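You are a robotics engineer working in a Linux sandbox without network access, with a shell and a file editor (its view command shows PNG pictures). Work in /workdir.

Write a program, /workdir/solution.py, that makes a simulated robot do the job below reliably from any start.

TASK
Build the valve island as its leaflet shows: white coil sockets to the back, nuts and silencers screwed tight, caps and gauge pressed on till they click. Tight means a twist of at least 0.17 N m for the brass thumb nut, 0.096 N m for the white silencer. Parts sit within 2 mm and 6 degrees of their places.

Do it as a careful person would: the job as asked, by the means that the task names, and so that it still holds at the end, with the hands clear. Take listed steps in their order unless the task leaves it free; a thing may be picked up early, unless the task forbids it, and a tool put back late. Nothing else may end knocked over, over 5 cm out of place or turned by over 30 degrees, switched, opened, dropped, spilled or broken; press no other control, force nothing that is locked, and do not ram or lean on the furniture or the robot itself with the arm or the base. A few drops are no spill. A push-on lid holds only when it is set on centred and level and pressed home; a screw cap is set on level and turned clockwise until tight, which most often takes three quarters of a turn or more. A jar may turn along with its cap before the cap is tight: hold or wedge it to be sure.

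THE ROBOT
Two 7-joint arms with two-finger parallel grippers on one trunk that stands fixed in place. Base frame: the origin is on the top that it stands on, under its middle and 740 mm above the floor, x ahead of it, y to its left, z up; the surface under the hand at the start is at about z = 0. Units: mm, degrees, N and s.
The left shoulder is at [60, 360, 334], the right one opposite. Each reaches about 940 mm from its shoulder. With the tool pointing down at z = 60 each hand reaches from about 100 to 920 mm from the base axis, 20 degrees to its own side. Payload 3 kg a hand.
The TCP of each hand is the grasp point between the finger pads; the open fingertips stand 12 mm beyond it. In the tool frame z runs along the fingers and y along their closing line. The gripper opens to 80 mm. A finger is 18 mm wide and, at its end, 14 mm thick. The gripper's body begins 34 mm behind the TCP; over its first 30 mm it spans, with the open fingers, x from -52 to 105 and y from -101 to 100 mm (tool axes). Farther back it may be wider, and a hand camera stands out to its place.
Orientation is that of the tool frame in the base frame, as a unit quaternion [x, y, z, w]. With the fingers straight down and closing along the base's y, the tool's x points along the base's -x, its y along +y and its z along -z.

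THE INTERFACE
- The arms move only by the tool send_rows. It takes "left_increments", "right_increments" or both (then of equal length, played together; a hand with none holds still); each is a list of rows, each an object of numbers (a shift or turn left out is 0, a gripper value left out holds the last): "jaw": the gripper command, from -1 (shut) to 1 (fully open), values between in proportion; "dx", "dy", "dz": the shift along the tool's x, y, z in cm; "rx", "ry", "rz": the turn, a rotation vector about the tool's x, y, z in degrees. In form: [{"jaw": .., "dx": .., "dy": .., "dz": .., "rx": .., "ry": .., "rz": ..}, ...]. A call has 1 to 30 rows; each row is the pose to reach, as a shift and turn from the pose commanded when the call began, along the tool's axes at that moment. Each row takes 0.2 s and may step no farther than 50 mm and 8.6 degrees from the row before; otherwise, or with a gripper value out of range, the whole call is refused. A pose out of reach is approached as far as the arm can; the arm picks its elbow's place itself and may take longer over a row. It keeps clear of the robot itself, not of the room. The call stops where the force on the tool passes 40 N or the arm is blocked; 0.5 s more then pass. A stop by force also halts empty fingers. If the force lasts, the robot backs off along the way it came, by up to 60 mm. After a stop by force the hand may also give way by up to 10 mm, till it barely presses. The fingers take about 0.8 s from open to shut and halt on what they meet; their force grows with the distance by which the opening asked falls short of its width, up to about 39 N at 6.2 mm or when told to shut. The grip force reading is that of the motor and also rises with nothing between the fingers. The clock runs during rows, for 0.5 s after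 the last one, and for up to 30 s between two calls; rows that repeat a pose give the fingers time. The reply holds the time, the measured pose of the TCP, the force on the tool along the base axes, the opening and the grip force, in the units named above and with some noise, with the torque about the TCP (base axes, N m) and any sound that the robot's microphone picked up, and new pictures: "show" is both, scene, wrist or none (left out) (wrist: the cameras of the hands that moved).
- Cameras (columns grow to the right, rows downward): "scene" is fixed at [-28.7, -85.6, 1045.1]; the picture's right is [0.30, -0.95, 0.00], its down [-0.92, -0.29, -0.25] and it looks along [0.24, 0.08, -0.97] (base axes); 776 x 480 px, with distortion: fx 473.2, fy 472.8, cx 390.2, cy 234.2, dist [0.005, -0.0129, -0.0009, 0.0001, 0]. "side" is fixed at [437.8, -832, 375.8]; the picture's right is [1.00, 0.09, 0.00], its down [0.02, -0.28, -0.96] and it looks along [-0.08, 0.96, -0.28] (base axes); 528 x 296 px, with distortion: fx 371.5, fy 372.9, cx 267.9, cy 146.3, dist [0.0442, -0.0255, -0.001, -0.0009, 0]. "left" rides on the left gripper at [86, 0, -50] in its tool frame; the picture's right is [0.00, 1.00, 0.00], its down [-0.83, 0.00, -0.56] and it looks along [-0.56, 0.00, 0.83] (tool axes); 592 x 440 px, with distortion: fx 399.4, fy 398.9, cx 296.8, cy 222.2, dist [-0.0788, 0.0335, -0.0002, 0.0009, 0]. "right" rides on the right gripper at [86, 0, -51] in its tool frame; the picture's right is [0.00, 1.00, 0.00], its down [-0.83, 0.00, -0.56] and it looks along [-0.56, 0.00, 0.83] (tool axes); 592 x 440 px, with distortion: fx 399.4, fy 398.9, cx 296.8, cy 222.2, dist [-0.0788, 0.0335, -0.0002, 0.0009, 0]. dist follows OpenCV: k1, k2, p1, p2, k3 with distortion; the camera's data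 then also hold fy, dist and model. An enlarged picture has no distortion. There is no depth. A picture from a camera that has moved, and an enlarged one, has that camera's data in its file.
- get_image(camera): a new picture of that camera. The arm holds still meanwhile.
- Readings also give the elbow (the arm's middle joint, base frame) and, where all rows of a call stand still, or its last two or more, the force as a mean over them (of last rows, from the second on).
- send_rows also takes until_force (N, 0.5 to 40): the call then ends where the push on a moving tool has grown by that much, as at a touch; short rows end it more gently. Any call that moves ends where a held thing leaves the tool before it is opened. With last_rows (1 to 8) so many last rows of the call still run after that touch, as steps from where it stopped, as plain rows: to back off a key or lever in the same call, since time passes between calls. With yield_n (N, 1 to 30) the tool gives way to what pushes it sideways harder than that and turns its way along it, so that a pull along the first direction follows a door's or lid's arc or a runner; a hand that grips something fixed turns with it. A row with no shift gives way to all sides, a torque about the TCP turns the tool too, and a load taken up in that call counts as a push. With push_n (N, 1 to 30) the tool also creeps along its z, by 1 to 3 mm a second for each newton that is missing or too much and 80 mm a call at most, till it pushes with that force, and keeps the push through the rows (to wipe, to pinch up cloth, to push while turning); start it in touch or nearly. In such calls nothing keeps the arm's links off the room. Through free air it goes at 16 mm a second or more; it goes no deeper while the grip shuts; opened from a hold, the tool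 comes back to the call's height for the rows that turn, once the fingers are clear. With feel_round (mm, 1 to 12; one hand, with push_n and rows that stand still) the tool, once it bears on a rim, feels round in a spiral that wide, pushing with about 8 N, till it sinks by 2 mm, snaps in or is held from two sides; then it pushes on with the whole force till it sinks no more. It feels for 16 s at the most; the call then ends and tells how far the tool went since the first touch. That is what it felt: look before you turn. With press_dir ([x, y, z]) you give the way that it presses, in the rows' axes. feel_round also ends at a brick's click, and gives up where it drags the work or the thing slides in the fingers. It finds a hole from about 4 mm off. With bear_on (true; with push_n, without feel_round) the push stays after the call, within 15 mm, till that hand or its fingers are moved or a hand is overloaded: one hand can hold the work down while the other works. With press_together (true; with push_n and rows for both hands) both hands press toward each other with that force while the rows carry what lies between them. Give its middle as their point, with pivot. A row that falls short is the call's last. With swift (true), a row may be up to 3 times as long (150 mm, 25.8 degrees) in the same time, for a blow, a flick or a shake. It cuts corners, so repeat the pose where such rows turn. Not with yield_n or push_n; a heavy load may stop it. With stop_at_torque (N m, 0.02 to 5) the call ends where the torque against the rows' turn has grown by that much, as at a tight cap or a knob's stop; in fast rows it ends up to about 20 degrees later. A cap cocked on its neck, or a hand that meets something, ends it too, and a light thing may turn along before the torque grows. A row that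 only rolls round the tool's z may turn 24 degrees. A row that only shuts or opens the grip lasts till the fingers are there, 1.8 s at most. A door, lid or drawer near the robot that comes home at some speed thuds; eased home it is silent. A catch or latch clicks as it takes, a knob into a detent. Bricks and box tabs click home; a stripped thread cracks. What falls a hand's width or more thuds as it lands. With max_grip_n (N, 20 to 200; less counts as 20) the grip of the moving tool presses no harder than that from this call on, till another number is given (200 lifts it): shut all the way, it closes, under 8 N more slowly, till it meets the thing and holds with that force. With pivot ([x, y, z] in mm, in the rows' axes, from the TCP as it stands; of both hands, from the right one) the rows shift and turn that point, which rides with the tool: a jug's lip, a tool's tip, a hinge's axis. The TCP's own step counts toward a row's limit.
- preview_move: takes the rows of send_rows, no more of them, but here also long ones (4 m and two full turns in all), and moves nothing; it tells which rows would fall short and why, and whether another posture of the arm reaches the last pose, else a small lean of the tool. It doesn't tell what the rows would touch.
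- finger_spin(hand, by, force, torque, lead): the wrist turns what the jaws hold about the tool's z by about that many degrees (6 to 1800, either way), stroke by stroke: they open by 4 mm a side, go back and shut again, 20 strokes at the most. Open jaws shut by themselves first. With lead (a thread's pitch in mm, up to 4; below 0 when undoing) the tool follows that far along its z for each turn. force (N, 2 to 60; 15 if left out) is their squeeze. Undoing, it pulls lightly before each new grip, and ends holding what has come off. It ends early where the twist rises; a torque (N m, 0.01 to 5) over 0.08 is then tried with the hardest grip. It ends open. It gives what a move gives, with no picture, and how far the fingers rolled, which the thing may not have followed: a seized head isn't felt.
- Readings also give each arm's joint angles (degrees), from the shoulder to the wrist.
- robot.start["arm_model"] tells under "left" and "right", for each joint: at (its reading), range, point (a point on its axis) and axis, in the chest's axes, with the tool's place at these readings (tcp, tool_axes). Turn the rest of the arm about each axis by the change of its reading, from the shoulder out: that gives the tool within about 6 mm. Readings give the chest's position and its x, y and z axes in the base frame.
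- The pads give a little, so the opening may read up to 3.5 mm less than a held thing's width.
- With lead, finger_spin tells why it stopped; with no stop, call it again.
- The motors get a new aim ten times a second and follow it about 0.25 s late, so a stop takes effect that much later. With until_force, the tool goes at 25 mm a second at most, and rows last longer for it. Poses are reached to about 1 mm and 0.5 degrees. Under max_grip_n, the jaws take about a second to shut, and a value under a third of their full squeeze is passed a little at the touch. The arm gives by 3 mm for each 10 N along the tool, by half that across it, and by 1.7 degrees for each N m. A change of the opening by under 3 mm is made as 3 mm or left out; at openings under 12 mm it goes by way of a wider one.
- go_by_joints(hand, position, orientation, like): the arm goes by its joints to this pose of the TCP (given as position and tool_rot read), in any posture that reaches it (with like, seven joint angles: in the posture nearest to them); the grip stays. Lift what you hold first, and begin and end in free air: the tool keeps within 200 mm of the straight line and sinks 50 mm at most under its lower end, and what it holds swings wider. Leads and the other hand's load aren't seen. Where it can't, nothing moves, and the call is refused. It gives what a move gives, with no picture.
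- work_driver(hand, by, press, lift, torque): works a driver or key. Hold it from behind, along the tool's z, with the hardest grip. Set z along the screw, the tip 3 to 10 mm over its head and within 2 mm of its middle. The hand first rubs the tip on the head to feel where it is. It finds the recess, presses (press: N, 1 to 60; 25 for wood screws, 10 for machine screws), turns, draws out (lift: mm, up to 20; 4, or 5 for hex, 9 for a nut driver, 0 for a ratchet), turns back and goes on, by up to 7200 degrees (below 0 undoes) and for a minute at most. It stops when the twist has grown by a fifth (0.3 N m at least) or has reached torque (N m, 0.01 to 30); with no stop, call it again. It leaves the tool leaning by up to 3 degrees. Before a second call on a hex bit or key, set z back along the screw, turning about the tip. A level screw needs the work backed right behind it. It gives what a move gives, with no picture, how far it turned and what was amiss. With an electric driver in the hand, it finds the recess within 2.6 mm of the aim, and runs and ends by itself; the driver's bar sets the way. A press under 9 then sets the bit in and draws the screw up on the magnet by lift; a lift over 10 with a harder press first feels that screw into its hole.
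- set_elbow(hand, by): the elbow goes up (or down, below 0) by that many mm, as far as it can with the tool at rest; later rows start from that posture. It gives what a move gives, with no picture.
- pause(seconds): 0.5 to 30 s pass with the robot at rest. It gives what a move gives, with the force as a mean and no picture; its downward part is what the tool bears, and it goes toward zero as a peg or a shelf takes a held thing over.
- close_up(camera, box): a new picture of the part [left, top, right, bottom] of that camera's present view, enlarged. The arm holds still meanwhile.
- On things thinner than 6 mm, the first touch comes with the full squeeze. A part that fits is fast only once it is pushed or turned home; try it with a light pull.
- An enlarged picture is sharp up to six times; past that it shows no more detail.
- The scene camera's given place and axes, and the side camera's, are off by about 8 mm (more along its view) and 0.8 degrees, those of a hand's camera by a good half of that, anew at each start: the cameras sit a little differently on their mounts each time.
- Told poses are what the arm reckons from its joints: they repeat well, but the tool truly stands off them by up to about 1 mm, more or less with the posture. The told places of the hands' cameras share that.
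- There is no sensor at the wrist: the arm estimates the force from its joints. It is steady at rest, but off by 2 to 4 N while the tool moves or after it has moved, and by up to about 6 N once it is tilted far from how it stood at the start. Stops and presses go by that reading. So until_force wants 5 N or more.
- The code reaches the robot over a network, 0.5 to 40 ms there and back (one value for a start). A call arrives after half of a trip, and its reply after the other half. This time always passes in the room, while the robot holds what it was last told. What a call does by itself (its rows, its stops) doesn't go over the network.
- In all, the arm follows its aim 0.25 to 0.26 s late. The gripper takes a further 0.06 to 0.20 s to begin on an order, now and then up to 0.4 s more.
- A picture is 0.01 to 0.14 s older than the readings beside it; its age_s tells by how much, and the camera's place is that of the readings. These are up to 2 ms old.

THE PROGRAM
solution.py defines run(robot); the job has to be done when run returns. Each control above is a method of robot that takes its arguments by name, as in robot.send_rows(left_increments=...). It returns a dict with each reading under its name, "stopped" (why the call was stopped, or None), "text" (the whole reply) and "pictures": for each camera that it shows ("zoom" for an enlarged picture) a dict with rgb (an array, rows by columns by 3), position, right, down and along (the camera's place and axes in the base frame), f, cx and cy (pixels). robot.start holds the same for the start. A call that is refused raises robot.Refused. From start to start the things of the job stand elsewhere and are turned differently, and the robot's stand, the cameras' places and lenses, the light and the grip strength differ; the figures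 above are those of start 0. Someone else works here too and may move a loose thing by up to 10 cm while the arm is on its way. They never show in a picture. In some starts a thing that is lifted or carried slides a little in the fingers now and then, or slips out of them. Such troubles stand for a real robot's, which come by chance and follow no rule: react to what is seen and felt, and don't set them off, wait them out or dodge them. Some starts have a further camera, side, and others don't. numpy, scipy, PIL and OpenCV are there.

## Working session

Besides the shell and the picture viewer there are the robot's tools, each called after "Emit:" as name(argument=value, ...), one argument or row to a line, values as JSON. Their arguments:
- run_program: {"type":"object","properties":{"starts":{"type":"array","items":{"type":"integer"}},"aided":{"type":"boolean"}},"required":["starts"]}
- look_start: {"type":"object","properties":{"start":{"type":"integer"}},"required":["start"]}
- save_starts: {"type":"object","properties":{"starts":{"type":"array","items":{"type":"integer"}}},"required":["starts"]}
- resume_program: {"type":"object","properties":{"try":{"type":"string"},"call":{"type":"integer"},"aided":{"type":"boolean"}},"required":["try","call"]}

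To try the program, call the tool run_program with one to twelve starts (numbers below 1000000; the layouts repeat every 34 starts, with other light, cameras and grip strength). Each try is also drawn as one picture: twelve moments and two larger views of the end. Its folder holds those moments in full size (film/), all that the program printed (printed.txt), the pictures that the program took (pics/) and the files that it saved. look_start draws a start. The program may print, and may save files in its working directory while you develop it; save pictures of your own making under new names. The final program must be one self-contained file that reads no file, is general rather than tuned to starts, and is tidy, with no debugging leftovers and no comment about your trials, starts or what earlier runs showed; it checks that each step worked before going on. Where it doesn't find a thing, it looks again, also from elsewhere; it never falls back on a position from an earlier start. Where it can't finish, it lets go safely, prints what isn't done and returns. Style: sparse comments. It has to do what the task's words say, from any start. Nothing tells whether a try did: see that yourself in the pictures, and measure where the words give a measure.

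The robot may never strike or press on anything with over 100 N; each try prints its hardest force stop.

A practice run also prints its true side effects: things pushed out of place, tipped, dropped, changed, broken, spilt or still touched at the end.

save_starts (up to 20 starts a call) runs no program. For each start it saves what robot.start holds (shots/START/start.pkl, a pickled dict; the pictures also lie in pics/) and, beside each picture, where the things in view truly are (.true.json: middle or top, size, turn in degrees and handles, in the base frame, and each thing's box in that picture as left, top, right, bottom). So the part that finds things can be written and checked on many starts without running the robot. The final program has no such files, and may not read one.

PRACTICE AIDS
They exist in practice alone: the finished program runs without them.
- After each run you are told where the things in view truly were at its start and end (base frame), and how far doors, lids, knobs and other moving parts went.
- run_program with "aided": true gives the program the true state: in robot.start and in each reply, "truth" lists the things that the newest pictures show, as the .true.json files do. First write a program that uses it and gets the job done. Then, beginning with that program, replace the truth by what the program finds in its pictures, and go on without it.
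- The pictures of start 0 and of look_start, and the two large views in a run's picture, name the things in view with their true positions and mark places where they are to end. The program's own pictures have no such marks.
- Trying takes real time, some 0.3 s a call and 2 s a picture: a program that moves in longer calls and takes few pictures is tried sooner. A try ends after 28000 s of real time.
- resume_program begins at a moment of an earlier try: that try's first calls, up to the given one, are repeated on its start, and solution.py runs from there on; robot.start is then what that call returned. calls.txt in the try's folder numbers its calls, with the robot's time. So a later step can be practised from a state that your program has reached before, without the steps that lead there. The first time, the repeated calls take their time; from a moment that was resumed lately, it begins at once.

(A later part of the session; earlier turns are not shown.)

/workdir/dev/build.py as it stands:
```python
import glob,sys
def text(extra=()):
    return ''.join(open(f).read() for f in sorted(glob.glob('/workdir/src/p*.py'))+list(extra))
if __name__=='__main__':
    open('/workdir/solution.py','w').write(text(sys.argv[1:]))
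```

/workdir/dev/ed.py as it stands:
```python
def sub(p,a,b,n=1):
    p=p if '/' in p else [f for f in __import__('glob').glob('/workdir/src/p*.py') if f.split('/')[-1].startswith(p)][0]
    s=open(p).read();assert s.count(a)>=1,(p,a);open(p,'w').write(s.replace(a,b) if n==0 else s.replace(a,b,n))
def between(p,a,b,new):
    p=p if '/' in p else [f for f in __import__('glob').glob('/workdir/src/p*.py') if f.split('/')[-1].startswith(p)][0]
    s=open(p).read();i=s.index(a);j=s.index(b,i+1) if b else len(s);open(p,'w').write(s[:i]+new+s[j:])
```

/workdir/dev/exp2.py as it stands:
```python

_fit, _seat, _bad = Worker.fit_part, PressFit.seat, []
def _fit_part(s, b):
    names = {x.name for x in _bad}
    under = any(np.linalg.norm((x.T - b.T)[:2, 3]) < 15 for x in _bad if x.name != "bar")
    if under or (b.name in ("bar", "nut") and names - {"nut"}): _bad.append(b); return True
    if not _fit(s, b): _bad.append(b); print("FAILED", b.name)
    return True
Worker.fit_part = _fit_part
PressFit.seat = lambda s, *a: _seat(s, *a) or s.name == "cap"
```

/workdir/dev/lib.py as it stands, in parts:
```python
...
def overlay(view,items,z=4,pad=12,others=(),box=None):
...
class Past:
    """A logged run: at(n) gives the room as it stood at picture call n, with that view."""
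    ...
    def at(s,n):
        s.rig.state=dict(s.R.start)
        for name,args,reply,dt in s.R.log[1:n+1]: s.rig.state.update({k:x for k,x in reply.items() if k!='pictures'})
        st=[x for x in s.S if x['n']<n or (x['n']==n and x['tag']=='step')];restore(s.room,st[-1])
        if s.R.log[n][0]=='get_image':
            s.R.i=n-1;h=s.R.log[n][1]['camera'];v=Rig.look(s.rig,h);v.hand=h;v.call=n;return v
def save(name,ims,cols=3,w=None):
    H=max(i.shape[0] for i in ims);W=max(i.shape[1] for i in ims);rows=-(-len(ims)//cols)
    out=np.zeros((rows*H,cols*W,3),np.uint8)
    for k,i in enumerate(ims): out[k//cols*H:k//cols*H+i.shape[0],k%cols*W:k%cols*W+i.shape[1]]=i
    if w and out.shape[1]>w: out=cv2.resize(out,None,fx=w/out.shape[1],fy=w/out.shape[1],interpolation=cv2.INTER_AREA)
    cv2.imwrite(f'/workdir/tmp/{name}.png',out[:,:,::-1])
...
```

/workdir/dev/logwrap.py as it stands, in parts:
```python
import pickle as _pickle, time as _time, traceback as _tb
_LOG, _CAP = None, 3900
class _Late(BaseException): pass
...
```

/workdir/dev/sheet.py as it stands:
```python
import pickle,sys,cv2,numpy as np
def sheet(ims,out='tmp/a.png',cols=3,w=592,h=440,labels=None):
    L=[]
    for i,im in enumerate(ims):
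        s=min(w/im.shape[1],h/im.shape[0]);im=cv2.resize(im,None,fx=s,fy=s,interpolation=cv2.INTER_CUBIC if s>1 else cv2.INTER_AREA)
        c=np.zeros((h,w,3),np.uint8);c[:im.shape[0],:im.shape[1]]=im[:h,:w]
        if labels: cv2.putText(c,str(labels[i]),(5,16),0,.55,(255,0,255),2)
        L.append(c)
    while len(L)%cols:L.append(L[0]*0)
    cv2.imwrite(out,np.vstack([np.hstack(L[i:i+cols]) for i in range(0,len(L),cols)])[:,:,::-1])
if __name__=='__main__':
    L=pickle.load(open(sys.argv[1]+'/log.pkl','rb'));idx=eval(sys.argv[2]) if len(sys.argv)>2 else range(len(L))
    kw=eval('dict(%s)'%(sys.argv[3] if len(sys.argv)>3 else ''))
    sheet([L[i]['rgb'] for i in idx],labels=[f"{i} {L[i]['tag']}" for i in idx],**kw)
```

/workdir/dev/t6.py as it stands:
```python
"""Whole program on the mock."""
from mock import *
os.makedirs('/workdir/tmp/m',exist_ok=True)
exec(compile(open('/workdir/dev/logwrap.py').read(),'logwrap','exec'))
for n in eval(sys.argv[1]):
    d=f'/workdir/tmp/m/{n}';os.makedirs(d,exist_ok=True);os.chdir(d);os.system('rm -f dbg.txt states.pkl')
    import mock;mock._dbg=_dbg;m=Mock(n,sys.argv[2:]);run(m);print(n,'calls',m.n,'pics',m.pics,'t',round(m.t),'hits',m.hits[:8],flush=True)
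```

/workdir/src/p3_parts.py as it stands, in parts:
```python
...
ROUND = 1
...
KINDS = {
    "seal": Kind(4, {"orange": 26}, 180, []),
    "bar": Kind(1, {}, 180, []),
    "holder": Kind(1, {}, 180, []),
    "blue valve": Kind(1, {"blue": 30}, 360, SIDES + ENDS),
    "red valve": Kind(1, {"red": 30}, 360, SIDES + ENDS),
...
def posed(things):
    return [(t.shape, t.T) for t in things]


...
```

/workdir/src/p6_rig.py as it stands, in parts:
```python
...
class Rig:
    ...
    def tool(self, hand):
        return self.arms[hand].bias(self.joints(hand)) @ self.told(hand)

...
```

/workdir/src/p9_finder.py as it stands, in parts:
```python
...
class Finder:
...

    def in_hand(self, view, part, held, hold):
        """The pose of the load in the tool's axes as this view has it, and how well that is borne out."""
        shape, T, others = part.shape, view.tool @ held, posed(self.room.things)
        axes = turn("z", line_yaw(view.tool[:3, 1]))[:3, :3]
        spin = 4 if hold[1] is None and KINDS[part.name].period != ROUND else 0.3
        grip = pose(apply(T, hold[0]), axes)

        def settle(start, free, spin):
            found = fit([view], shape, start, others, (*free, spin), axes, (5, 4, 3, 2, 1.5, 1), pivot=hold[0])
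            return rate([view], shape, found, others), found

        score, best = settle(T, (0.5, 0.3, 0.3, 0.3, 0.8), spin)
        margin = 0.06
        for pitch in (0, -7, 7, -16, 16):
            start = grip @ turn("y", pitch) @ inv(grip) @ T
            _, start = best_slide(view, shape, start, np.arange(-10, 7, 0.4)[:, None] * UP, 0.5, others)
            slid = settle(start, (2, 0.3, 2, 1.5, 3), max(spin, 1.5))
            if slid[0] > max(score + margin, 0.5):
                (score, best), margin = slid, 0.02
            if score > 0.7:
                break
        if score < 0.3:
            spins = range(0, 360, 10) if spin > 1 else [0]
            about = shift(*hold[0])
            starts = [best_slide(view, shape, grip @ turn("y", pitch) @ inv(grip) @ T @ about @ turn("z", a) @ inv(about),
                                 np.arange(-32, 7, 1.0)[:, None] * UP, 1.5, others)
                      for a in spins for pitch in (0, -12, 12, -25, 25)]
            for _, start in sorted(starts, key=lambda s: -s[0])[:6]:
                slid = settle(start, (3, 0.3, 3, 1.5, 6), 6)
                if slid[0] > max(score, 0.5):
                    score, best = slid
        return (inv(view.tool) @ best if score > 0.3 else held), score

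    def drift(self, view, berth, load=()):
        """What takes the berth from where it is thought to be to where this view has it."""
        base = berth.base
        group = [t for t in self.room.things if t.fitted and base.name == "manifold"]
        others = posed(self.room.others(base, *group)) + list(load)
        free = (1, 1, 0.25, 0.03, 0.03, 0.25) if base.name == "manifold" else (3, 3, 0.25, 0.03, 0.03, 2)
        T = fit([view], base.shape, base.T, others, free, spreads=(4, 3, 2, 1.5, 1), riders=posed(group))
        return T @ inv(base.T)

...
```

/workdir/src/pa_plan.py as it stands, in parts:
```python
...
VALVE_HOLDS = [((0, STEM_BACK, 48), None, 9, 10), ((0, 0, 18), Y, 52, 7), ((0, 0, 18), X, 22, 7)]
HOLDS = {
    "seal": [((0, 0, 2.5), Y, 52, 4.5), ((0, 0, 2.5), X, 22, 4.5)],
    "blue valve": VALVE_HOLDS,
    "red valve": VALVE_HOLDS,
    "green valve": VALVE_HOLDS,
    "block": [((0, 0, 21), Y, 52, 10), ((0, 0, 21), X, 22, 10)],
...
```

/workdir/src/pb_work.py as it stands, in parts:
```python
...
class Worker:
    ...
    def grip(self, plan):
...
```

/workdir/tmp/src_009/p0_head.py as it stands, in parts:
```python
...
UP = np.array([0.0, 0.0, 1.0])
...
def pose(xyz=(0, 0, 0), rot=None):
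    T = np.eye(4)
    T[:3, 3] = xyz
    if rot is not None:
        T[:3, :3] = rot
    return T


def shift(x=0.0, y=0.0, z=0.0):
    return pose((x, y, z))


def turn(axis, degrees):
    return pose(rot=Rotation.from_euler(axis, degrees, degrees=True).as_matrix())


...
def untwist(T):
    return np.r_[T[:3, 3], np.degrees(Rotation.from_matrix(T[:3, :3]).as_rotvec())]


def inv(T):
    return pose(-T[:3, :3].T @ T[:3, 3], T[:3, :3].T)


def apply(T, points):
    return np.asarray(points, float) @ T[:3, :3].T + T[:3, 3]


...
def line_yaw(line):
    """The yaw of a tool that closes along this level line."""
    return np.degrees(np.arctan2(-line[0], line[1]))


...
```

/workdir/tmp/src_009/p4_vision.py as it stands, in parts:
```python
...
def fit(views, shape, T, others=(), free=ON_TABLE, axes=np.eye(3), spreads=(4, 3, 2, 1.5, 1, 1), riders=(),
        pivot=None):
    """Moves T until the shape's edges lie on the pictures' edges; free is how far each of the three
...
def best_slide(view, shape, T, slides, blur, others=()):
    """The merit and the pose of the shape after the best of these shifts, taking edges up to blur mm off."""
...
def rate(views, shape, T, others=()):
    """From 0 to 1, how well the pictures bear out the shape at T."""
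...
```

```bash
cd /workdir/dev; rm -f ../tmp/a.png; cat > t50.py <<'E'
from lib import *
P=Past('../tmp/m/0'); v=P.at(392)
part,held=P.room.loads[v.hand]
oth=posed(P.room.things)
T=v.tool@held
print(rate([v],part.shape,T,oth))
h,sc=P.F.in_hand(v,part,held,HOLDS['bar'][0]); print(sc, untwist(inv(held)@h))
save('a',[overlay(v,[(part.shape,T)],z=2,others=oth,box=(0,0,592,440)),overlay(v,[(part.shape,v.tool@h)],z=2,others=oth,box=(0,0,592,440))],2,1600)
E
timeout 200 python3 -u t50.py
```

```text
0.4307914969241066
0.546553659163904 [-0.03 -0.3   8.72  0.29  0.42  0.01]
```

View /workdir/tmp/a.png

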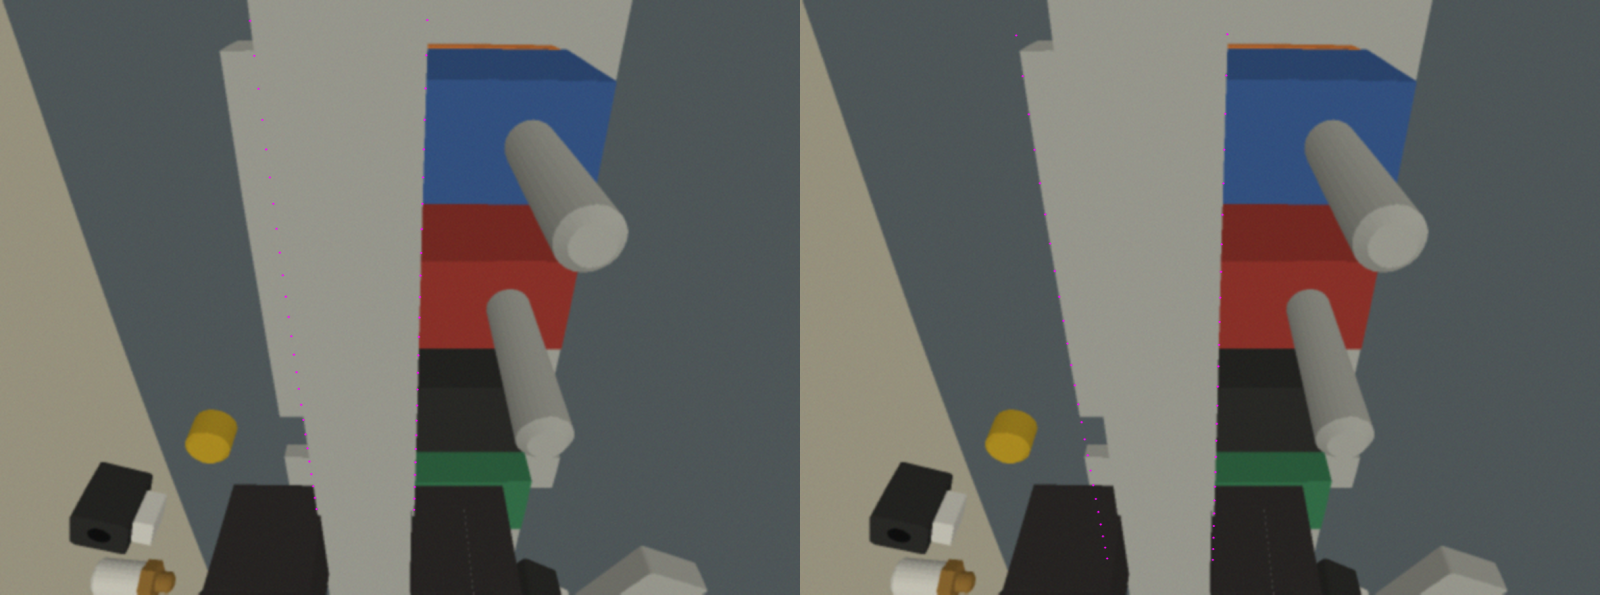

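```bash
cd /workdir/dev; python3 - <<'E'
from ed import *
sub('p9','''            return rate([view], shape, found, others), found
''','''            risen = max(apply(found, hold[0])[2] - grip[2, 3], 0)
            return rate([view], shape, found, others) - 0.02 * risen, found
''')
E
cat t41.py; cat ../src/p4_vision.py
```

```text
from lib import *
for run,n in (('009_start2',222),('009_start9',221),('009_start9',239)):
    P=Past(run);v=P.at(n);part,held=P.room.loads[v.hand];t=time.time()
    h,sc=P.F.in_hand(v,part,held,VALVE_HOLDS[0]);print(run,untwist(inv(held)@h),sc,round(time.time()-t,1))


# ---------------------------------------------------------------- pictures

# Hue (degrees), its tolerance and the least saturation of each paint, in log colour.
PAINTS = {"orange": (62, 11, 0.5), "red": (35, 16, 0.42), "green": (172, 30, 0.24), "blue": (240, 25, 0.38),
          "brass": (74, 16, 0.42), "yellow": (82, 12, 0.6)}
CHROMA = np.array([[0.7071, -0.7071, 0], [0.4082, 0.4082, -0.8165]], np.float32)


class Camera:
    """What has been learnt about one camera: how its told pose follows from the tool's (mount and offset),
    what takes that to its true pose (fix), and the colour that it gives the mat."""

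    def __init__(self, arm=None):
        self.arm, self.mount, self.offset, self.fix = arm, np.eye(4), np.zeros(3), np.eye(4)
        self.mat = np.log([86.0, 94.0, 95.0])


class View:
    def __init__(self, picture, camera, joints=None, screens=()):
        self.camera, self.joints, self.screens = camera, joints, list(screens)
        self.rgb = picture["rgb"]
        self.height, self.width = self.rgb.shape[:2]
        axes = np.array([picture["right"], picture["down"], picture["along"]]).T
        self.told = pose(picture["position"], Rotation.from_matrix(axes).as_matrix())
        self.focal = np.array([picture["f"], picture.get("fy", picture["f"])])
        self.centre = np.array([picture["cx"], picture["cy"]])
        self.dist = np.array(picture.get("dist", np.zeros(5)), float)
        self.cache = {}
        self.locate()

    def locate(self, frame=None):
        if frame is None:
            frame = shift(*-self.camera.offset) @ self.told @ self.camera.fix
            if self.joints is not None:
                frame = self.camera.arm.bias(self.joints) @ frame
        self.frame, self.back, self.eye, self.cones = frame, inv(frame), frame[:3, 3], {}

    @property
    def tool(self):
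        return self.frame @ inv(self.camera.mount @ self.camera.fix)

    def project(self, points):
        p = apply(self.back, points)
        xy = np.clip(p[..., :2] / np.maximum(p[..., 2:], 1.0), -2, 2)
        x, y = xy[..., 0], xy[..., 1]
        k1, k2, p1, p2, _ = self.dist
        r2 = x * x + y * y
        g = 1 + k1 * r2 + k2 * r2 * r2
        xy = np.stack([x * g + 2 * p1 * x * y + p2 * (r2 + 2 * x * x),
                       y * g + 2 * p2 * x * y + p1 * (r2 + 2 * y * y)], -1)
        return xy * self.focal + self.centre

    def on_level(self, pixels, z):
        """Where the rays of these pixels meet the height z."""
        xy = (np.asarray(pixels, float).reshape(-1, 1, 2) - self.centre) / self.focal
        xy = cv2.undistortPoints(xy, np.eye(3), self.dist)[:, 0]
        rays = np.c_[xy, np.ones(len(xy))] @ self.frame[:3, :3].T
        return self.eye + rays * ((z - self.eye[2]) / np.minimum(rays[:, 2], -1e-3))[:, None]

    def inside(self, uv, border=2):
        return ((uv > border) & (uv < (self.width - 1 - border, self.height - 1 - border))).all(-1)

    def hidden(self, points, things=()):
        """Whether one of these posed shapes, or the robot, is in front of each point."""
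        out = np.zeros(len(points), bool)
        if len(points):
            ways = unit(points - self.eye)
            axis = unit(ways.mean(0))
            spread = np.arccos(min(1.0, (ways @ axis).min()))
            for shape, T in [*things, *self.screens]:
                key = (id(shape), T.tobytes())
                if key not in self.cones:
                    off = apply(T, shape.cover[:, :3]) - self.eye
                    size = np.arcsin(np.minimum(shape.cover[:, 3] / np.linalg.norm(off, axis=1), 1))
                    self.cones[key] = (unit(off) * 0.99999, np.where(size > 1.5, np.pi, size), inv(T))
                centres, sizes, back = self.cones[key]
                if (np.arccos(centres @ axis) < sizes + spread).any():
                    out |= shape.hides(apply(back, points), apply(back, self.eye))
        return out

    def sample(self, image, uv):
        flat = np.asarray(uv, np.float32).reshape(len(uv), -1, 2)
        out = cv2.remap(image, flat, None, cv2.INTER_LINEAR, borderMode=cv2.BORDER_REPLICATE)
        return out.reshape(uv.shape[:-1] + image.shape[2:])

    @property
    def smooth(self):
        if "smooth" not in self.cache:
            self.cache["smooth"] = cv2.GaussianBlur(self.rgb.astype(np.float32), (0, 0), 0.7)
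        return self.cache["smooth"]

    @property
    def colours(self):
        """Log colour, with the mat's brightness at zero and the camera's cast taken out."""
        return np.log(self.smooth + 8) - (self.camera.mat + (0.1, 0.0, -0.02)).astype(np.float32)

    @property
    def tones(self):
        """One plane for each tone: 100 where the pixel has it, less where sheen or shade could hide it."""
        if "tones" not in self.cache:
            colours = self.colours
            chroma, light = colours @ CHROMA.T, colours.mean(2)
            hue = np.degrees(np.arctan2(chroma[..., 1], chroma[..., 0]))
            strength = np.linalg.norm(chroma, axis=2)
            planes = {None: light < -99, "hole": light < -99, "black": (light < -0.12) & (strength < 0.24),
                      "white": (light > -0.05) & (strength < 0.3) & (chroma[..., 1] > -0.05)}
            for name, (middle, spread, least) in PAINTS.items():
                planes[name] = (abs(wrap(hue - middle)) < spread) & (strength > least)
            tones = np.uint8([100 * planes[t] for t in TONES])
            tones[TONES.index("black")][~planes["black"] & (light < 0.25) & (strength < 0.2)] = 70
            for name, (middle, spread, least) in PAINTS.items():
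                shaded = (light < -0.3) & (abs(wrap(hue - middle)) < 1.5 * spread) & (strength > 0.55 * least)
                tones[TONES.index(name)][shaded & ~planes[name]] = 80
            self.cache["tones"] = tones
        return self.cache["tones"]

    @property
    def ridges(self):
        """One plane for each of eight normals: up to 255 where a sharp edge stands out of grain and shading."""
        if "ridges" not in self.cache:
            x, y = np.meshgrid(*[np.arange(-7.0, 8.0)] * 2)
            image, planes = self.rgb @ np.vstack([np.full(3, 1 / 3), CHROMA]).T.astype(np.float32), []
            for angle in np.arange(8) * np.pi / 8:
                across, along = x * np.cos(angle) + y * np.sin(angle), y * np.cos(angle) - x * np.sin(angle)
                kernels = [across * np.exp(-0.5 * ((across / s) ** 2 + (along / 2) ** 2)) for s in (1.0, 3.0)]
                fine, broad = (np.sqrt(cv2.filter2D(image, -1, k / (k * across).sum()) ** 2 @ np.ones(3, np.float32))
                               for k in kernels)
                step = np.maximum(fine - 0.8 * broad, 0) ** 2
                floor = (1.5 * np.quantile(fine[::4, ::4], 0.3) + 0.004 * image[..., 0]) ** 2
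                planes.append(255 * step / (step + floor))
            self.cache["ridges"] = np.uint8(planes)
        return self.cache["ridges"]

    def lookup(self, planes, which, uv):
        x, y = np.clip(np.rint(uv), 0, (self.width - 1, self.height - 1)).astype(int).T
        return planes[which, y, x].T

    def has_tone(self, uv, tones):
        return self.lookup(self.tones, tones, uv) == 100


def lit(shape, T, points):
    """A weight that is small near the foot of a thing, where it stands in its own shade."""
    heights = shape.corners @ T[2, :3] + T[2, 3]
    return np.clip((points[:, 2] - heights.min()) / min(0.7 * np.ptp(heights), 18), 0.2, 1)


def ridge_of(normals):
    return np.rint(np.arctan2(normals[:, 1], normals[:, 0]) * 8 / np.pi).astype(int) % 8


class Outline:
    """The edges of a posed shape that a view shows, and the contrast across each of them."""

    def __init__(self, view, shape, T, others=(), reach=4.0, step=0.5):
        self.step, self.slack = step, max(1.0, 0.5 * view.focal[0] / np.linalg.norm(view.eye - T[:3, 3]))
        e = shape.edges
        front = np.einsum("nki,ni->nk", e[:, 2:], unit(apply(inv(T), view.eye) - e[:, 0]))
        rim = (front[:, 0] > 0) != (front[:, 1] > 0)
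        pick = np.flatnonzero(rim | (shape.sharp & (front.min(1) > 0.12)))
        points = apply(T, e[pick, 0])
        uv = view.project(points)
        keep = view.inside(uv, 3)
        keep[keep] = ~view.hidden(points[keep], [(shape, T), *others])
        self.share = keep.mean() if len(keep) else 0.0
        pick, self.points, self.uv = pick[keep], points[keep], uv[keep]
        self.own, self.rim, self.tones = e[pick, 0], rim[pick], shape.edge_tones[pick]
        self.count = len(pick)
        self.plain = np.where(self.rim, 1.0, np.where(shape.bevelled[pick], 0.15, 0.6))
        if not self.count:
            return
        along = view.project(self.points + e[pick, 1] @ T[:3, :3].T) - self.uv
        length = np.linalg.norm(along, axis=1)
        self.weight = np.minimum(length, 6.0) / 3 * lit(shape, T, self.points) * shape.edge_weights[pick]
        along = unit(along)
        self.normal = along[:, ::-1] * (1, -1)
        slope = np.stack([view.project(self.points + 0.1 * a) - self.uv for a in np.eye(3)], 2) * 10
        pull = np.einsum("nk,nki->ni", self.normal, slope)
        marks = self.tones == TONES.index("hole")
        out = np.where(marks[:, None], np.cross(e[pick, 1], UP), e[pick, 2] + e[pick, 3]) @ T[:3, :3].T
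        sign = np.where((pull * out).sum(1) < 0, -1.0, 1.0)[:, None]
        self.normal, self.pull = self.normal * sign, pull * sign
        n = int(max(reach, 2.5 * self.slack * (reach > 0)) / self.step) + 2
        offsets = np.arange(-n, n + 1) * self.step
        line = self.uv[:, None] + offsets[:, None] * self.normal[:, None]
        aside = (along * np.minimum(length / 3, 2.0)[:, None])[:, None]
        colour = sum(view.sample(view.smooth, line + k * aside) for k in (-1, 0, 1)) / 3
        change = colour[:, 2:] - colour[:, :-2]
        grey = change.mean(2)
        self.offsets = offsets[1:-1]
        self.slope = np.sqrt(grey ** 2 + 4 * ((change - grey[..., None]) ** 2).mean(2))
        painted = self.rim & (self.tones >= TONES.index("orange"))
        inner = view.has_tone(line[:, 1:-1] - 2 * self.normal[:, None], self.tones)
        outer = view.has_tone(line[:, 1:-1] + 2.5 * self.normal[:, None], self.tones)
        trust = np.where(painted[:, None], np.where(inner, np.where(outer, 0.5, 1.0), 0.25), 1.0)
        darker = self.rim & (self.tones == TONES.index("black"))
        trust = np.where(darker[:, None] & (grey < 0), 0.4, trust)
        self.merit = trust * view.lookup(view.ridges, ridge_of(self.normal), line[:, 1:-1]) / 255

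    def peaks(self, spread):
        """For each edge point the offset of the likeliest edge in the picture, and its merit."""
        s = self.slope
        top = (s[:, 1:-1] >= s[:, :-2]) & (s[:, 1:-1] > s[:, 2:])
        merit = self.merit[:, 1:-1] * top
        k = np.argmax(merit ** 2 * np.exp(-0.5 * (self.offsets[1:-1] / spread) ** 2), 1)
        rows = np.arange(self.count)
        a, b, c = s[rows, k], s[rows, k + 1], s[rows, k + 2]
        between = np.clip(0.5 * (a - c) / np.minimum(a - 2 * b + c, -1e-6), -0.5, 0.5)
        return self.offsets[k + 1] + between * self.step, merit[rows, k]

    def agreement(self):
        """How much of the outline is borne out, on the whole and on its weakest side."""
        if self.count < 8:
            return 0.0
        offset, merit = self.peaks(1.5 * self.slack)
        near = np.exp(-0.5 * (offset / self.slack) ** 2) * np.minimum(merit / 0.6, 1)
        weight = self.weight * self.plain
        mean, a = near @ weight / weight.sum(), np.arange(8) * np.pi / 4
        sides = (self.normal @ [np.cos(a), np.sin(a)]).clip(0) ** 2 * weight[:, None]
        spare = 0.02 * weight.sum()
        return float(0.6 * mean + 0.4 * ((near @ sides + spare * mean) / (sides.sum(0) + spare)).min())


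ON_TABLE = (30, 30, 0.01, 0.01, 0.01, 30)


def fit(views, shape, T, others=(), free=ON_TABLE, axes=np.eye(3), spreads=(4, 3, 2, 1.5, 1, 1), riders=(),
        pivot=None):
    """Moves T until the shape's edges lie on the pictures' edges; free is how far each of the three
    shifts and three turns about the given axes may plausibly go. Riders are posed shapes that move along."""
    pivot, moved = shape.middle if pivot is None else pivot, np.zeros(6)
    basis, start = pose(apply(T, pivot), axes), T
    stiffness = np.diag(1 / np.array(free, float) ** 2)
    for spread in spreads:
        rows, misses, weights = [], [], []
        group = [(shape, T)] + [(s, T @ inv(start) @ S) for s, S in riders]
        for view, member in itertools.product(views, group):
            o = Outline(view, *member, [*others, *(g for g in group if g is not member)], 2 * spread)
            if o.count >= 6:
                offset, merit = o.peaks(spread)
                arm = o.points - apply(T, pivot)
                rows.append(np.c_[o.pull @ axes, np.radians(np.cross(arm, o.pull)) @ axes])
                misses.append(offset)
                weights.append(o.weight * merit ** 2)
        if not rows:
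            break
        J, miss, weight = np.vstack(rows), np.concatenate(misses), np.concatenate(weights)
        step = np.zeros(6)
        for _ in range(4):
            w = weight / (1 + ((miss - J @ step) / (0.5 * spread)) ** 2) ** 2
            step = np.linalg.solve(J.T @ (J * w[:, None]) + stiffness, J.T @ (w * miss) - stiffness @ moved)
        moved += step
        T = basis @ twist(moved) @ inv(basis) @ start
    return T


def coat(view, shape, T, others=()):
    """Pixels, tones and weights of the painted faces in view; each tone counts about alike."""
    points = apply(T, shape.skin[:, 0])
    facing = (shape.skin[:, 1] @ T[:3, :3].T * unit(view.eye - points)).sum(1)
    uv = view.project(points)
    keep = (facing > 0.2) & (shape.skin_tones > 0) & view.inside(uv)
    keep[keep] = ~view.hidden(points[keep], [(shape, T), *others])
    tones, area = shape.skin_tones[keep], (facing * lit(shape, T, points))[keep]
    total = np.bincount(tones, area)
    weight = area * (np.minimum(total / max(total.sum(), 1e-6), 0.3) / np.maximum(total, 1e-6))[tones]
    return uv[keep], tones, weight / max(weight.sum(), 1e-6)


def tone_fill(view, shape, T, others=()):
    uv, tones, weight = coat(view, shape, T, others)
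    return view.lookup(view.tones, tones, uv) @ weight / 100 if len(uv) else 1.0


def best_slide(view, shape, T, slides, blur, others=()):
    """The merit and the pose of the shape after the best of these shifts, taking edges up to blur mm off."""
    middle = apply(T, shape.middle)
    size = int(2 * blur * view.focal[0] / np.linalg.norm(view.eye - middle)) | 1
    if size not in view.cache:
        view.cache[size] = np.array([cv2.blur(cv2.dilate(p, np.ones((size, size))), (3, 3)) for p in view.ridges])
    o, (uv, tones, weight) = Outline(view, shape, T, others, 0.0), coat(view, shape, T, others)
    if o.count < 12:
        return 0.0, T
    moves = (view.project(middle + slides) - view.project(middle))[None]
    edges = o.weight @ view.lookup(view.cache[size], ridge_of(o.normal), o.uv[:, None] + moves) / o.weight.sum() / 255
    few = slice(None, None, len(uv) // 60 + 1)
    fill = weight[few] @ view.lookup(view.tones, tones[few], uv[few, None] + moves) / 100 / weight[few].sum() \
        if len(uv) else 1.0
    merit = edges * (0.2 + 0.8 * fill)
    return merit.max(), shift(*slides[np.argmax(merit)]) @ T


def rate(views, shape, T, others=()):
    """From 0 to 1, how well the pictures bear out the shape at T."""
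    total, weights, most = 0.0, 1e-6, 0.0
    for view in views:
        o = Outline(view, shape, T, others, 3.0)
        if o.count >= 12:
            painted = o.rim & (o.tones >= TONES.index("orange"))
            spill = view.has_tone(o.uv[painted] + 4 * o.normal[painted], o.tones[painted]).sum() / (o.rim.sum() + 1)
            weight = o.weight.sum() * o.share
            total += weight * o.agreement() * (0.2 + 0.8 * tone_fill(view, shape, T, others)) * (1 - spill)
            weights += weight
            most = max(most, o.share)
    return total / weights * min(1.0, most / 0.4)
```

```bash
cd /workdir/dev; rm -f ../tmp/a.png; cat > t51.py <<'E'
from lib import *
P=Past('009_start2'); v=P.at(222)
part,held=P.room.loads[v.hand]; hold=VALVE_HOLDS[0]
oth=posed(P.room.things);T=v.tool@held;about=shift(*hold[0])
res=[]
for a in range(0,360,10):
    S=T@about@turn('z',a)@inv(about)
    m,S=best_slide(v,part.shape,S,np.arange(-32,7,1.0)[:,None]*UP,1.5,oth); res.append((m,a,S))
res.sort(key=lambda r:-r[0]); print([(round(m,2),a,round((S-T)[2,3],1)) for m,a,S in res[:6]], part.name)
save('a',[overlay(v,[(part.shape,T)],z=1.4,others=oth,box=(0,0,592,440)),overlay(v,[(part.shape,res[0][2])],z=1.4,others=oth,box=(0,0,592,440))],2,1600)
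E
timeout 200 python3 -u t51.py; (timeout 900 python3 -u t6.py "[1]" > ../tmp/m1.txt 2>&1 &)
```

```text
[(np.float64(0.98), 290, np.float64(-4.0)), (np.float64(0.97), 300, np.float64(1.0)), (np.float64(0.81), 280, np.float64(-27.0)), (np.float64(0.77), 310, np.float64(-2.0)), (np.float64(0.77), 270, np.float64(-29.0)), (np.float64(0.76), 110, np.float64(4.0))] red valve
```

View /workdir/tmp/a.png

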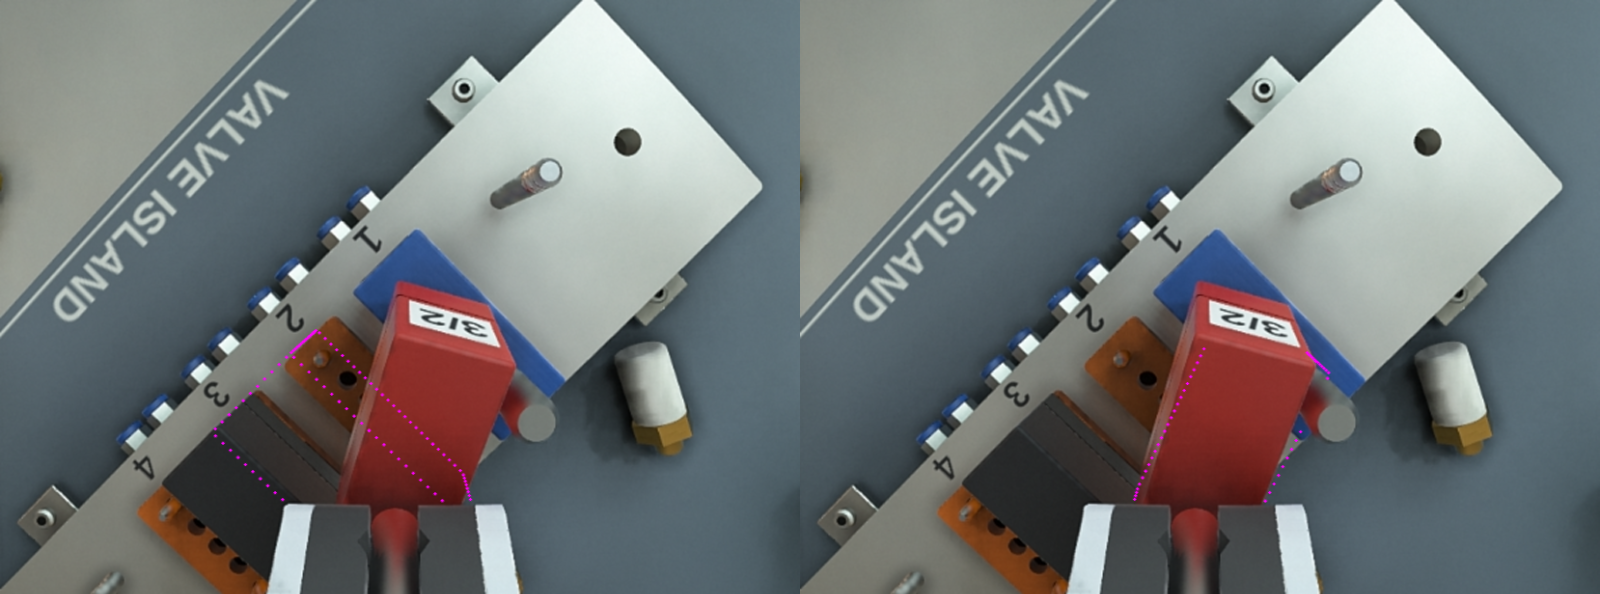

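```bash
cd /workdir/dev; python3 - <<'E'
from ed import *
s=open('/workdir/src/p9_finder.py').read()
a=s.index('    def in_hand(');b=s.index('    def drift(')
new='''    def in_hand(self, view, part, held, hold):
        """The pose of the load in the tool's axes as this view has it, and how well that is borne out."""
        shape, T, others = part.shape, view.tool @ held, posed(self.room.things)
        axes = turn("z", line_yaw(view.tool[:3, 1]))[:3, :3]
        spin = 4 if hold[1] is None and KINDS[part.name].period != ROUND else 0.3
        grip, about = pose(apply(T, hold[0]), axes), shift(*hold[0])

        def slide(pitch, angle, drop, step, blur):
            start = grip @ turn("y", pitch) @ inv(grip) @ T @ about @ turn("z", angle) @ inv(about)
            return best_slide(view, shape, start, np.arange(-drop, 7, step)[:, None] * UP, blur, others)

        def settle(start, *free):
            found = fit([view], shape, start, others, free, axes, (5, 4, 3, 2, 1.5, 1), pivot=hold[0])
            risen = max(apply(found, hold[0])[2] - grip[2, 3], 0)
            return rate([view], shape, found, others) - 0.02 * risen, found

        (score, best), margin = settle(T, 0.5, 0.3, 0.3, 0.3, 0.8, spin), 0.06
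        for pitch in (0, -7, 7, -16, 16):
            slid = settle(slide(pitch, 0, 10, 0.4, 0.5)[1], 2, 0.3, 2, 1.5, 3, max(spin, 1.5))
            if slid[0] > max(score + margin, 0.5):
                (score, best), margin = slid, 0.02
            if score > 0.7:
                break
        if score < 0.3:
            others = []
            starts = [slide(pitch, angle, 32, 1.0, 1.5) for pitch in (0, -12, 12, -25, 25)
                      for angle in (range(0, 360, 10) if spin > 1 else [0])]
            for _, start in sorted(starts, key=lambda s: -s[0])[:6]:
                slid = settle(start, 3, 0.3, 3, 1.5, 6, 6)
                if slid[0] > max(score, 0.5):
                    score, best = slid
        return (inv(view.tool) @ best if score > 0.3 else held), score

'''
open('/workdir/src/p9_finder.py','w').write(s[:a]+new+s[b:])
E
timeout 200 python3 -u t41.py
```

```text
009_start2 [ 0.  0.  0.  0. -0.  0.] 0.06300773747238023 0.9
009_start9 [ 0.  0.  0. -0. -0.  0.] 0.03124822664408106 0.9
009_start9 [ 0.  0.  0. -0. -0.  0.] 0.06489911682930191 1.0
```

```bash
cd /workdir/dev; rm -f ../tmp/a.png; cat > t51.py <<'E'
from lib import *
ims=[]
for run,n in (('009_start2',222),('009_start9',221)):
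  P=Past(run); v=P.at(n)
  part,held=P.room.loads[v.hand]; hold=VALVE_HOLDS[0]
  oth=[];T=v.tool@held;about=shift(*hold[0]);axes = turn("z", line_yaw(v.tool[:3, 1]))[:3, :3];grip=pose(apply(T,hold[0]),axes)
  res=[]
  for p in (0,-12,12,-25,25):
   for a in range(0,360,10):
    S=grip@turn('y',p)@inv(grip)@T@about@turn('z',a)@inv(about)
    m,S=best_slide(v,part.shape,S,np.arange(-32,25,1.0)[:,None]*UP,1.5,oth); res.append((m,a,S,p))
  res.sort(key=lambda r:-r[0])
  best=(0,None)
  for m,a,S,p in res[:8]:
    F=fit([v],part.shape,S,oth,(3,.3,3,1.5,6,6),axes,(5,4,3,2,1.5,1),pivot=hold[0]);sc=rate([v],part.shape,F)
    print(round(m,2),a,p,round(apply(S,hold[0])[2]-grip[2,3]),round(sc,2),apply(F,hold[0])-grip[:3,3])
    best=max(best,(sc,F),key=lambda x:x[0])
  ims.append(overlay(v,[(part.shape,best[1])],z=1.4,others=oth,box=(0,0,592,440)))
save('a',ims,2,1600)
E
timeout 200 python3 -u t51.py
```

```text
0.97 300 0 1 0.42 [ 1.32 -1.51 -1.42]
0.96 290 -12 -15 0.14 [ -0.87   1.02 -10.89]
0.95 190 -25 -28 0.12 [ -0.67   0.69 -28.31]
0.95 300 -12 1 0.39 [ 1.65 -1.73  1.72]
0.94 290 -25 -32 0.15 [ -1.8    1.32 -28.75]
0.93 120 -25 -25 0.12 [ -1.28   1.01 -24.12]
0.93 130 -25 2 0.01 [ 0.22 -0.21  2.14]
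0.92 290 0 -13 0.28 [ 2.   -1.72 -7.  ]
0.74 0 -25 -32 0.27 [ -1.11  -2.17 -31.68]
0.74 60 0 -30 0.2 [  0.22   0.8  -30.06]
0.72 330 -25 -29 0.21 [  0.01   0.45 -28.81]
0.7 0 -12 -31 0.38 [ -0.69  -1.18 -30.76]
0.7 20 -25 -32 0.34 [ -1.16  -2.11 -31.84]
0.69 50 0 -29 0.3 [  0.06   0.47 -29.41]
0.69 350 0 -27 0.23 [  0.49   1.31 -26.74]
0.68 340 -12 -32 0.19 [ -0.45  -0.7  -31.64]
```

View /workdir/tmp/a.png

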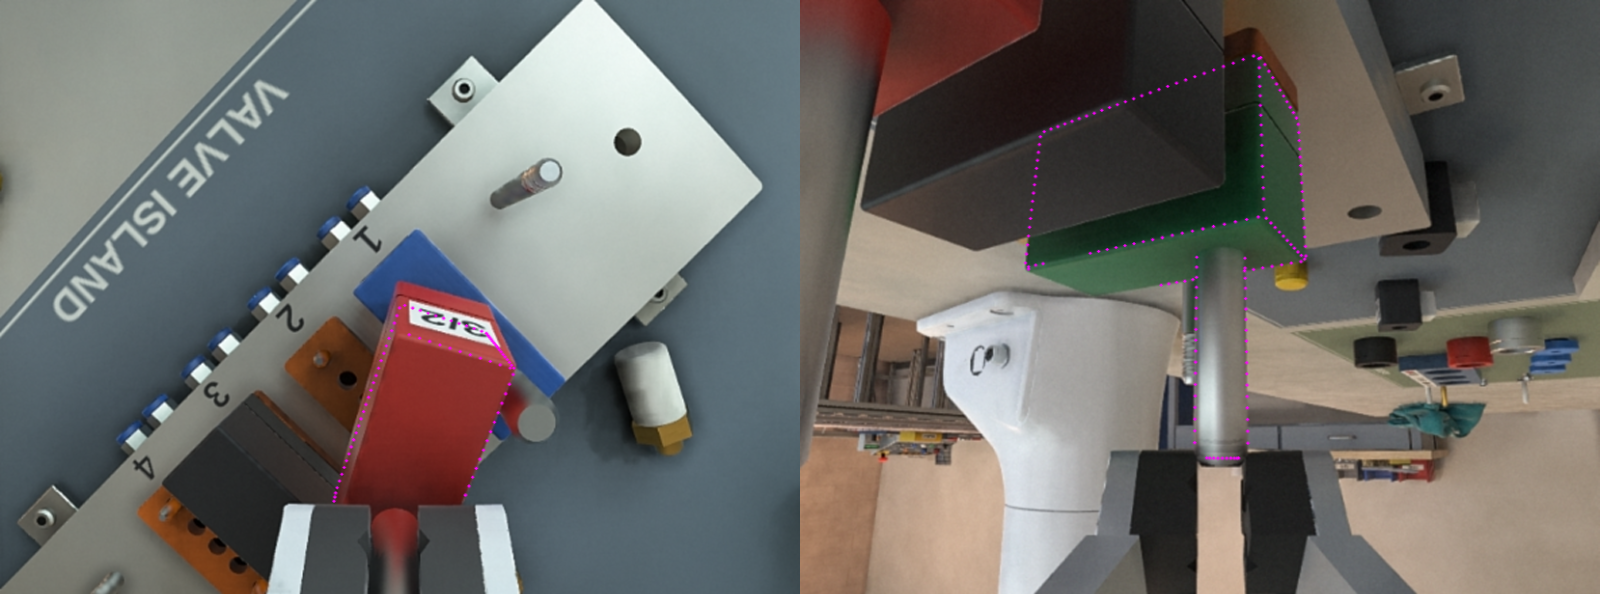

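```bash
cd /workdir/dev; python3 - <<'E'
from ed import *
sub('p9','''        if score < 0.3:
            others = []
            starts''','''        for others in (others, []) if score < 0.3 else ():
            starts''')
sub('p9','''                if slid[0] > max(score, 0.5):
                    score, best = slid
''','''                if slid[0] > max(score + 0.05, 0.38):
                    score, best = slid
''')
E
timeout 200 python3 -u t41.py; cat ../tmp/m1.txt; tail -3 ../tmp/m/1/dbg.txt | cut -c1-200
```

```text
009_start2 [-14.55   2.35   3.67 -10.13   1.62 -60.81] 0.39056863910678735 1.6
009_start9 [  2.23  -1.1  -30.61  -0.6   -1.84  -2.55] 0.7223545688863764 1.9
009_start9 [ -1.31  -0.84 -24.31  -1.47  -0.79  -2.  ] 0.6452161898890872 1.9
239   drift [ 0.03 -0.07 -0.08 -0.01]
239   verify [ 0.06  0.24  0.23 -0.06  0.11  0.03] 0.94
239 STEP green valve t 278.75
```

```bash
cd /workdir/dev; timeout 560 python3 -u t6.py "[0]" > ../tmp/m0.txt 2>&1; cat ../tmp/m0.txt ../tmp/m1.txt | cut -c1-250; tail -3 ../tmp/m/1/dbg.txt | cut -c1-200
```

```text
wall 144 cpu 143
0 calls 515 pics 83 t 789 hits [(265, 'rows', 'bar', 0), (268, 'rows', 'manifold', 0), (392, 'rows', 'coil', 0), (393, 'rows', 'coil', 0), (412, 'rows', 'coil', 0), (413, 'rows', 'coil', 0), (429, 'rows', 'coil', 0), (430, 'rows', 'coil', 0)]
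wall 155 cpu 155
1 calls 546 pics 87 t 829 hits [(262, 'rows', 'bar', 0), (265, 'rows', 'manifold', 0), (382, 'rows', 'coil', 0), (383, 'rows', 'coil', 0), (401, 'rows', 'coil', 0), (402, 'rows', 'coil', 0), (421, 'rows', 'coil', 0), (422, 'rows', 'coil', 0)]
651    # send_rows 22 [-127.65   -0.1    19.01] op 39.19    snap
654   drift [ 0.44 -0.08  0.07  0.04]
654   verify [-0.23 -0.01  0.    0.27 -0.13  0.  ] 0.87
```

```bash
cd /workdir; sed -i 's/_LOG, _CAP = None, 3900/_LOG, _CAP = None, 4500/' dev/logwrap.py; python3 dev/build.py dev/logwrap.py dev/exp2.py; python3 -c "import solution"; wc solution.py; rm -rf tmp/src_010; cp -r src tmp/src_010
```

```text
  2670  16352 132127 solution.py
```

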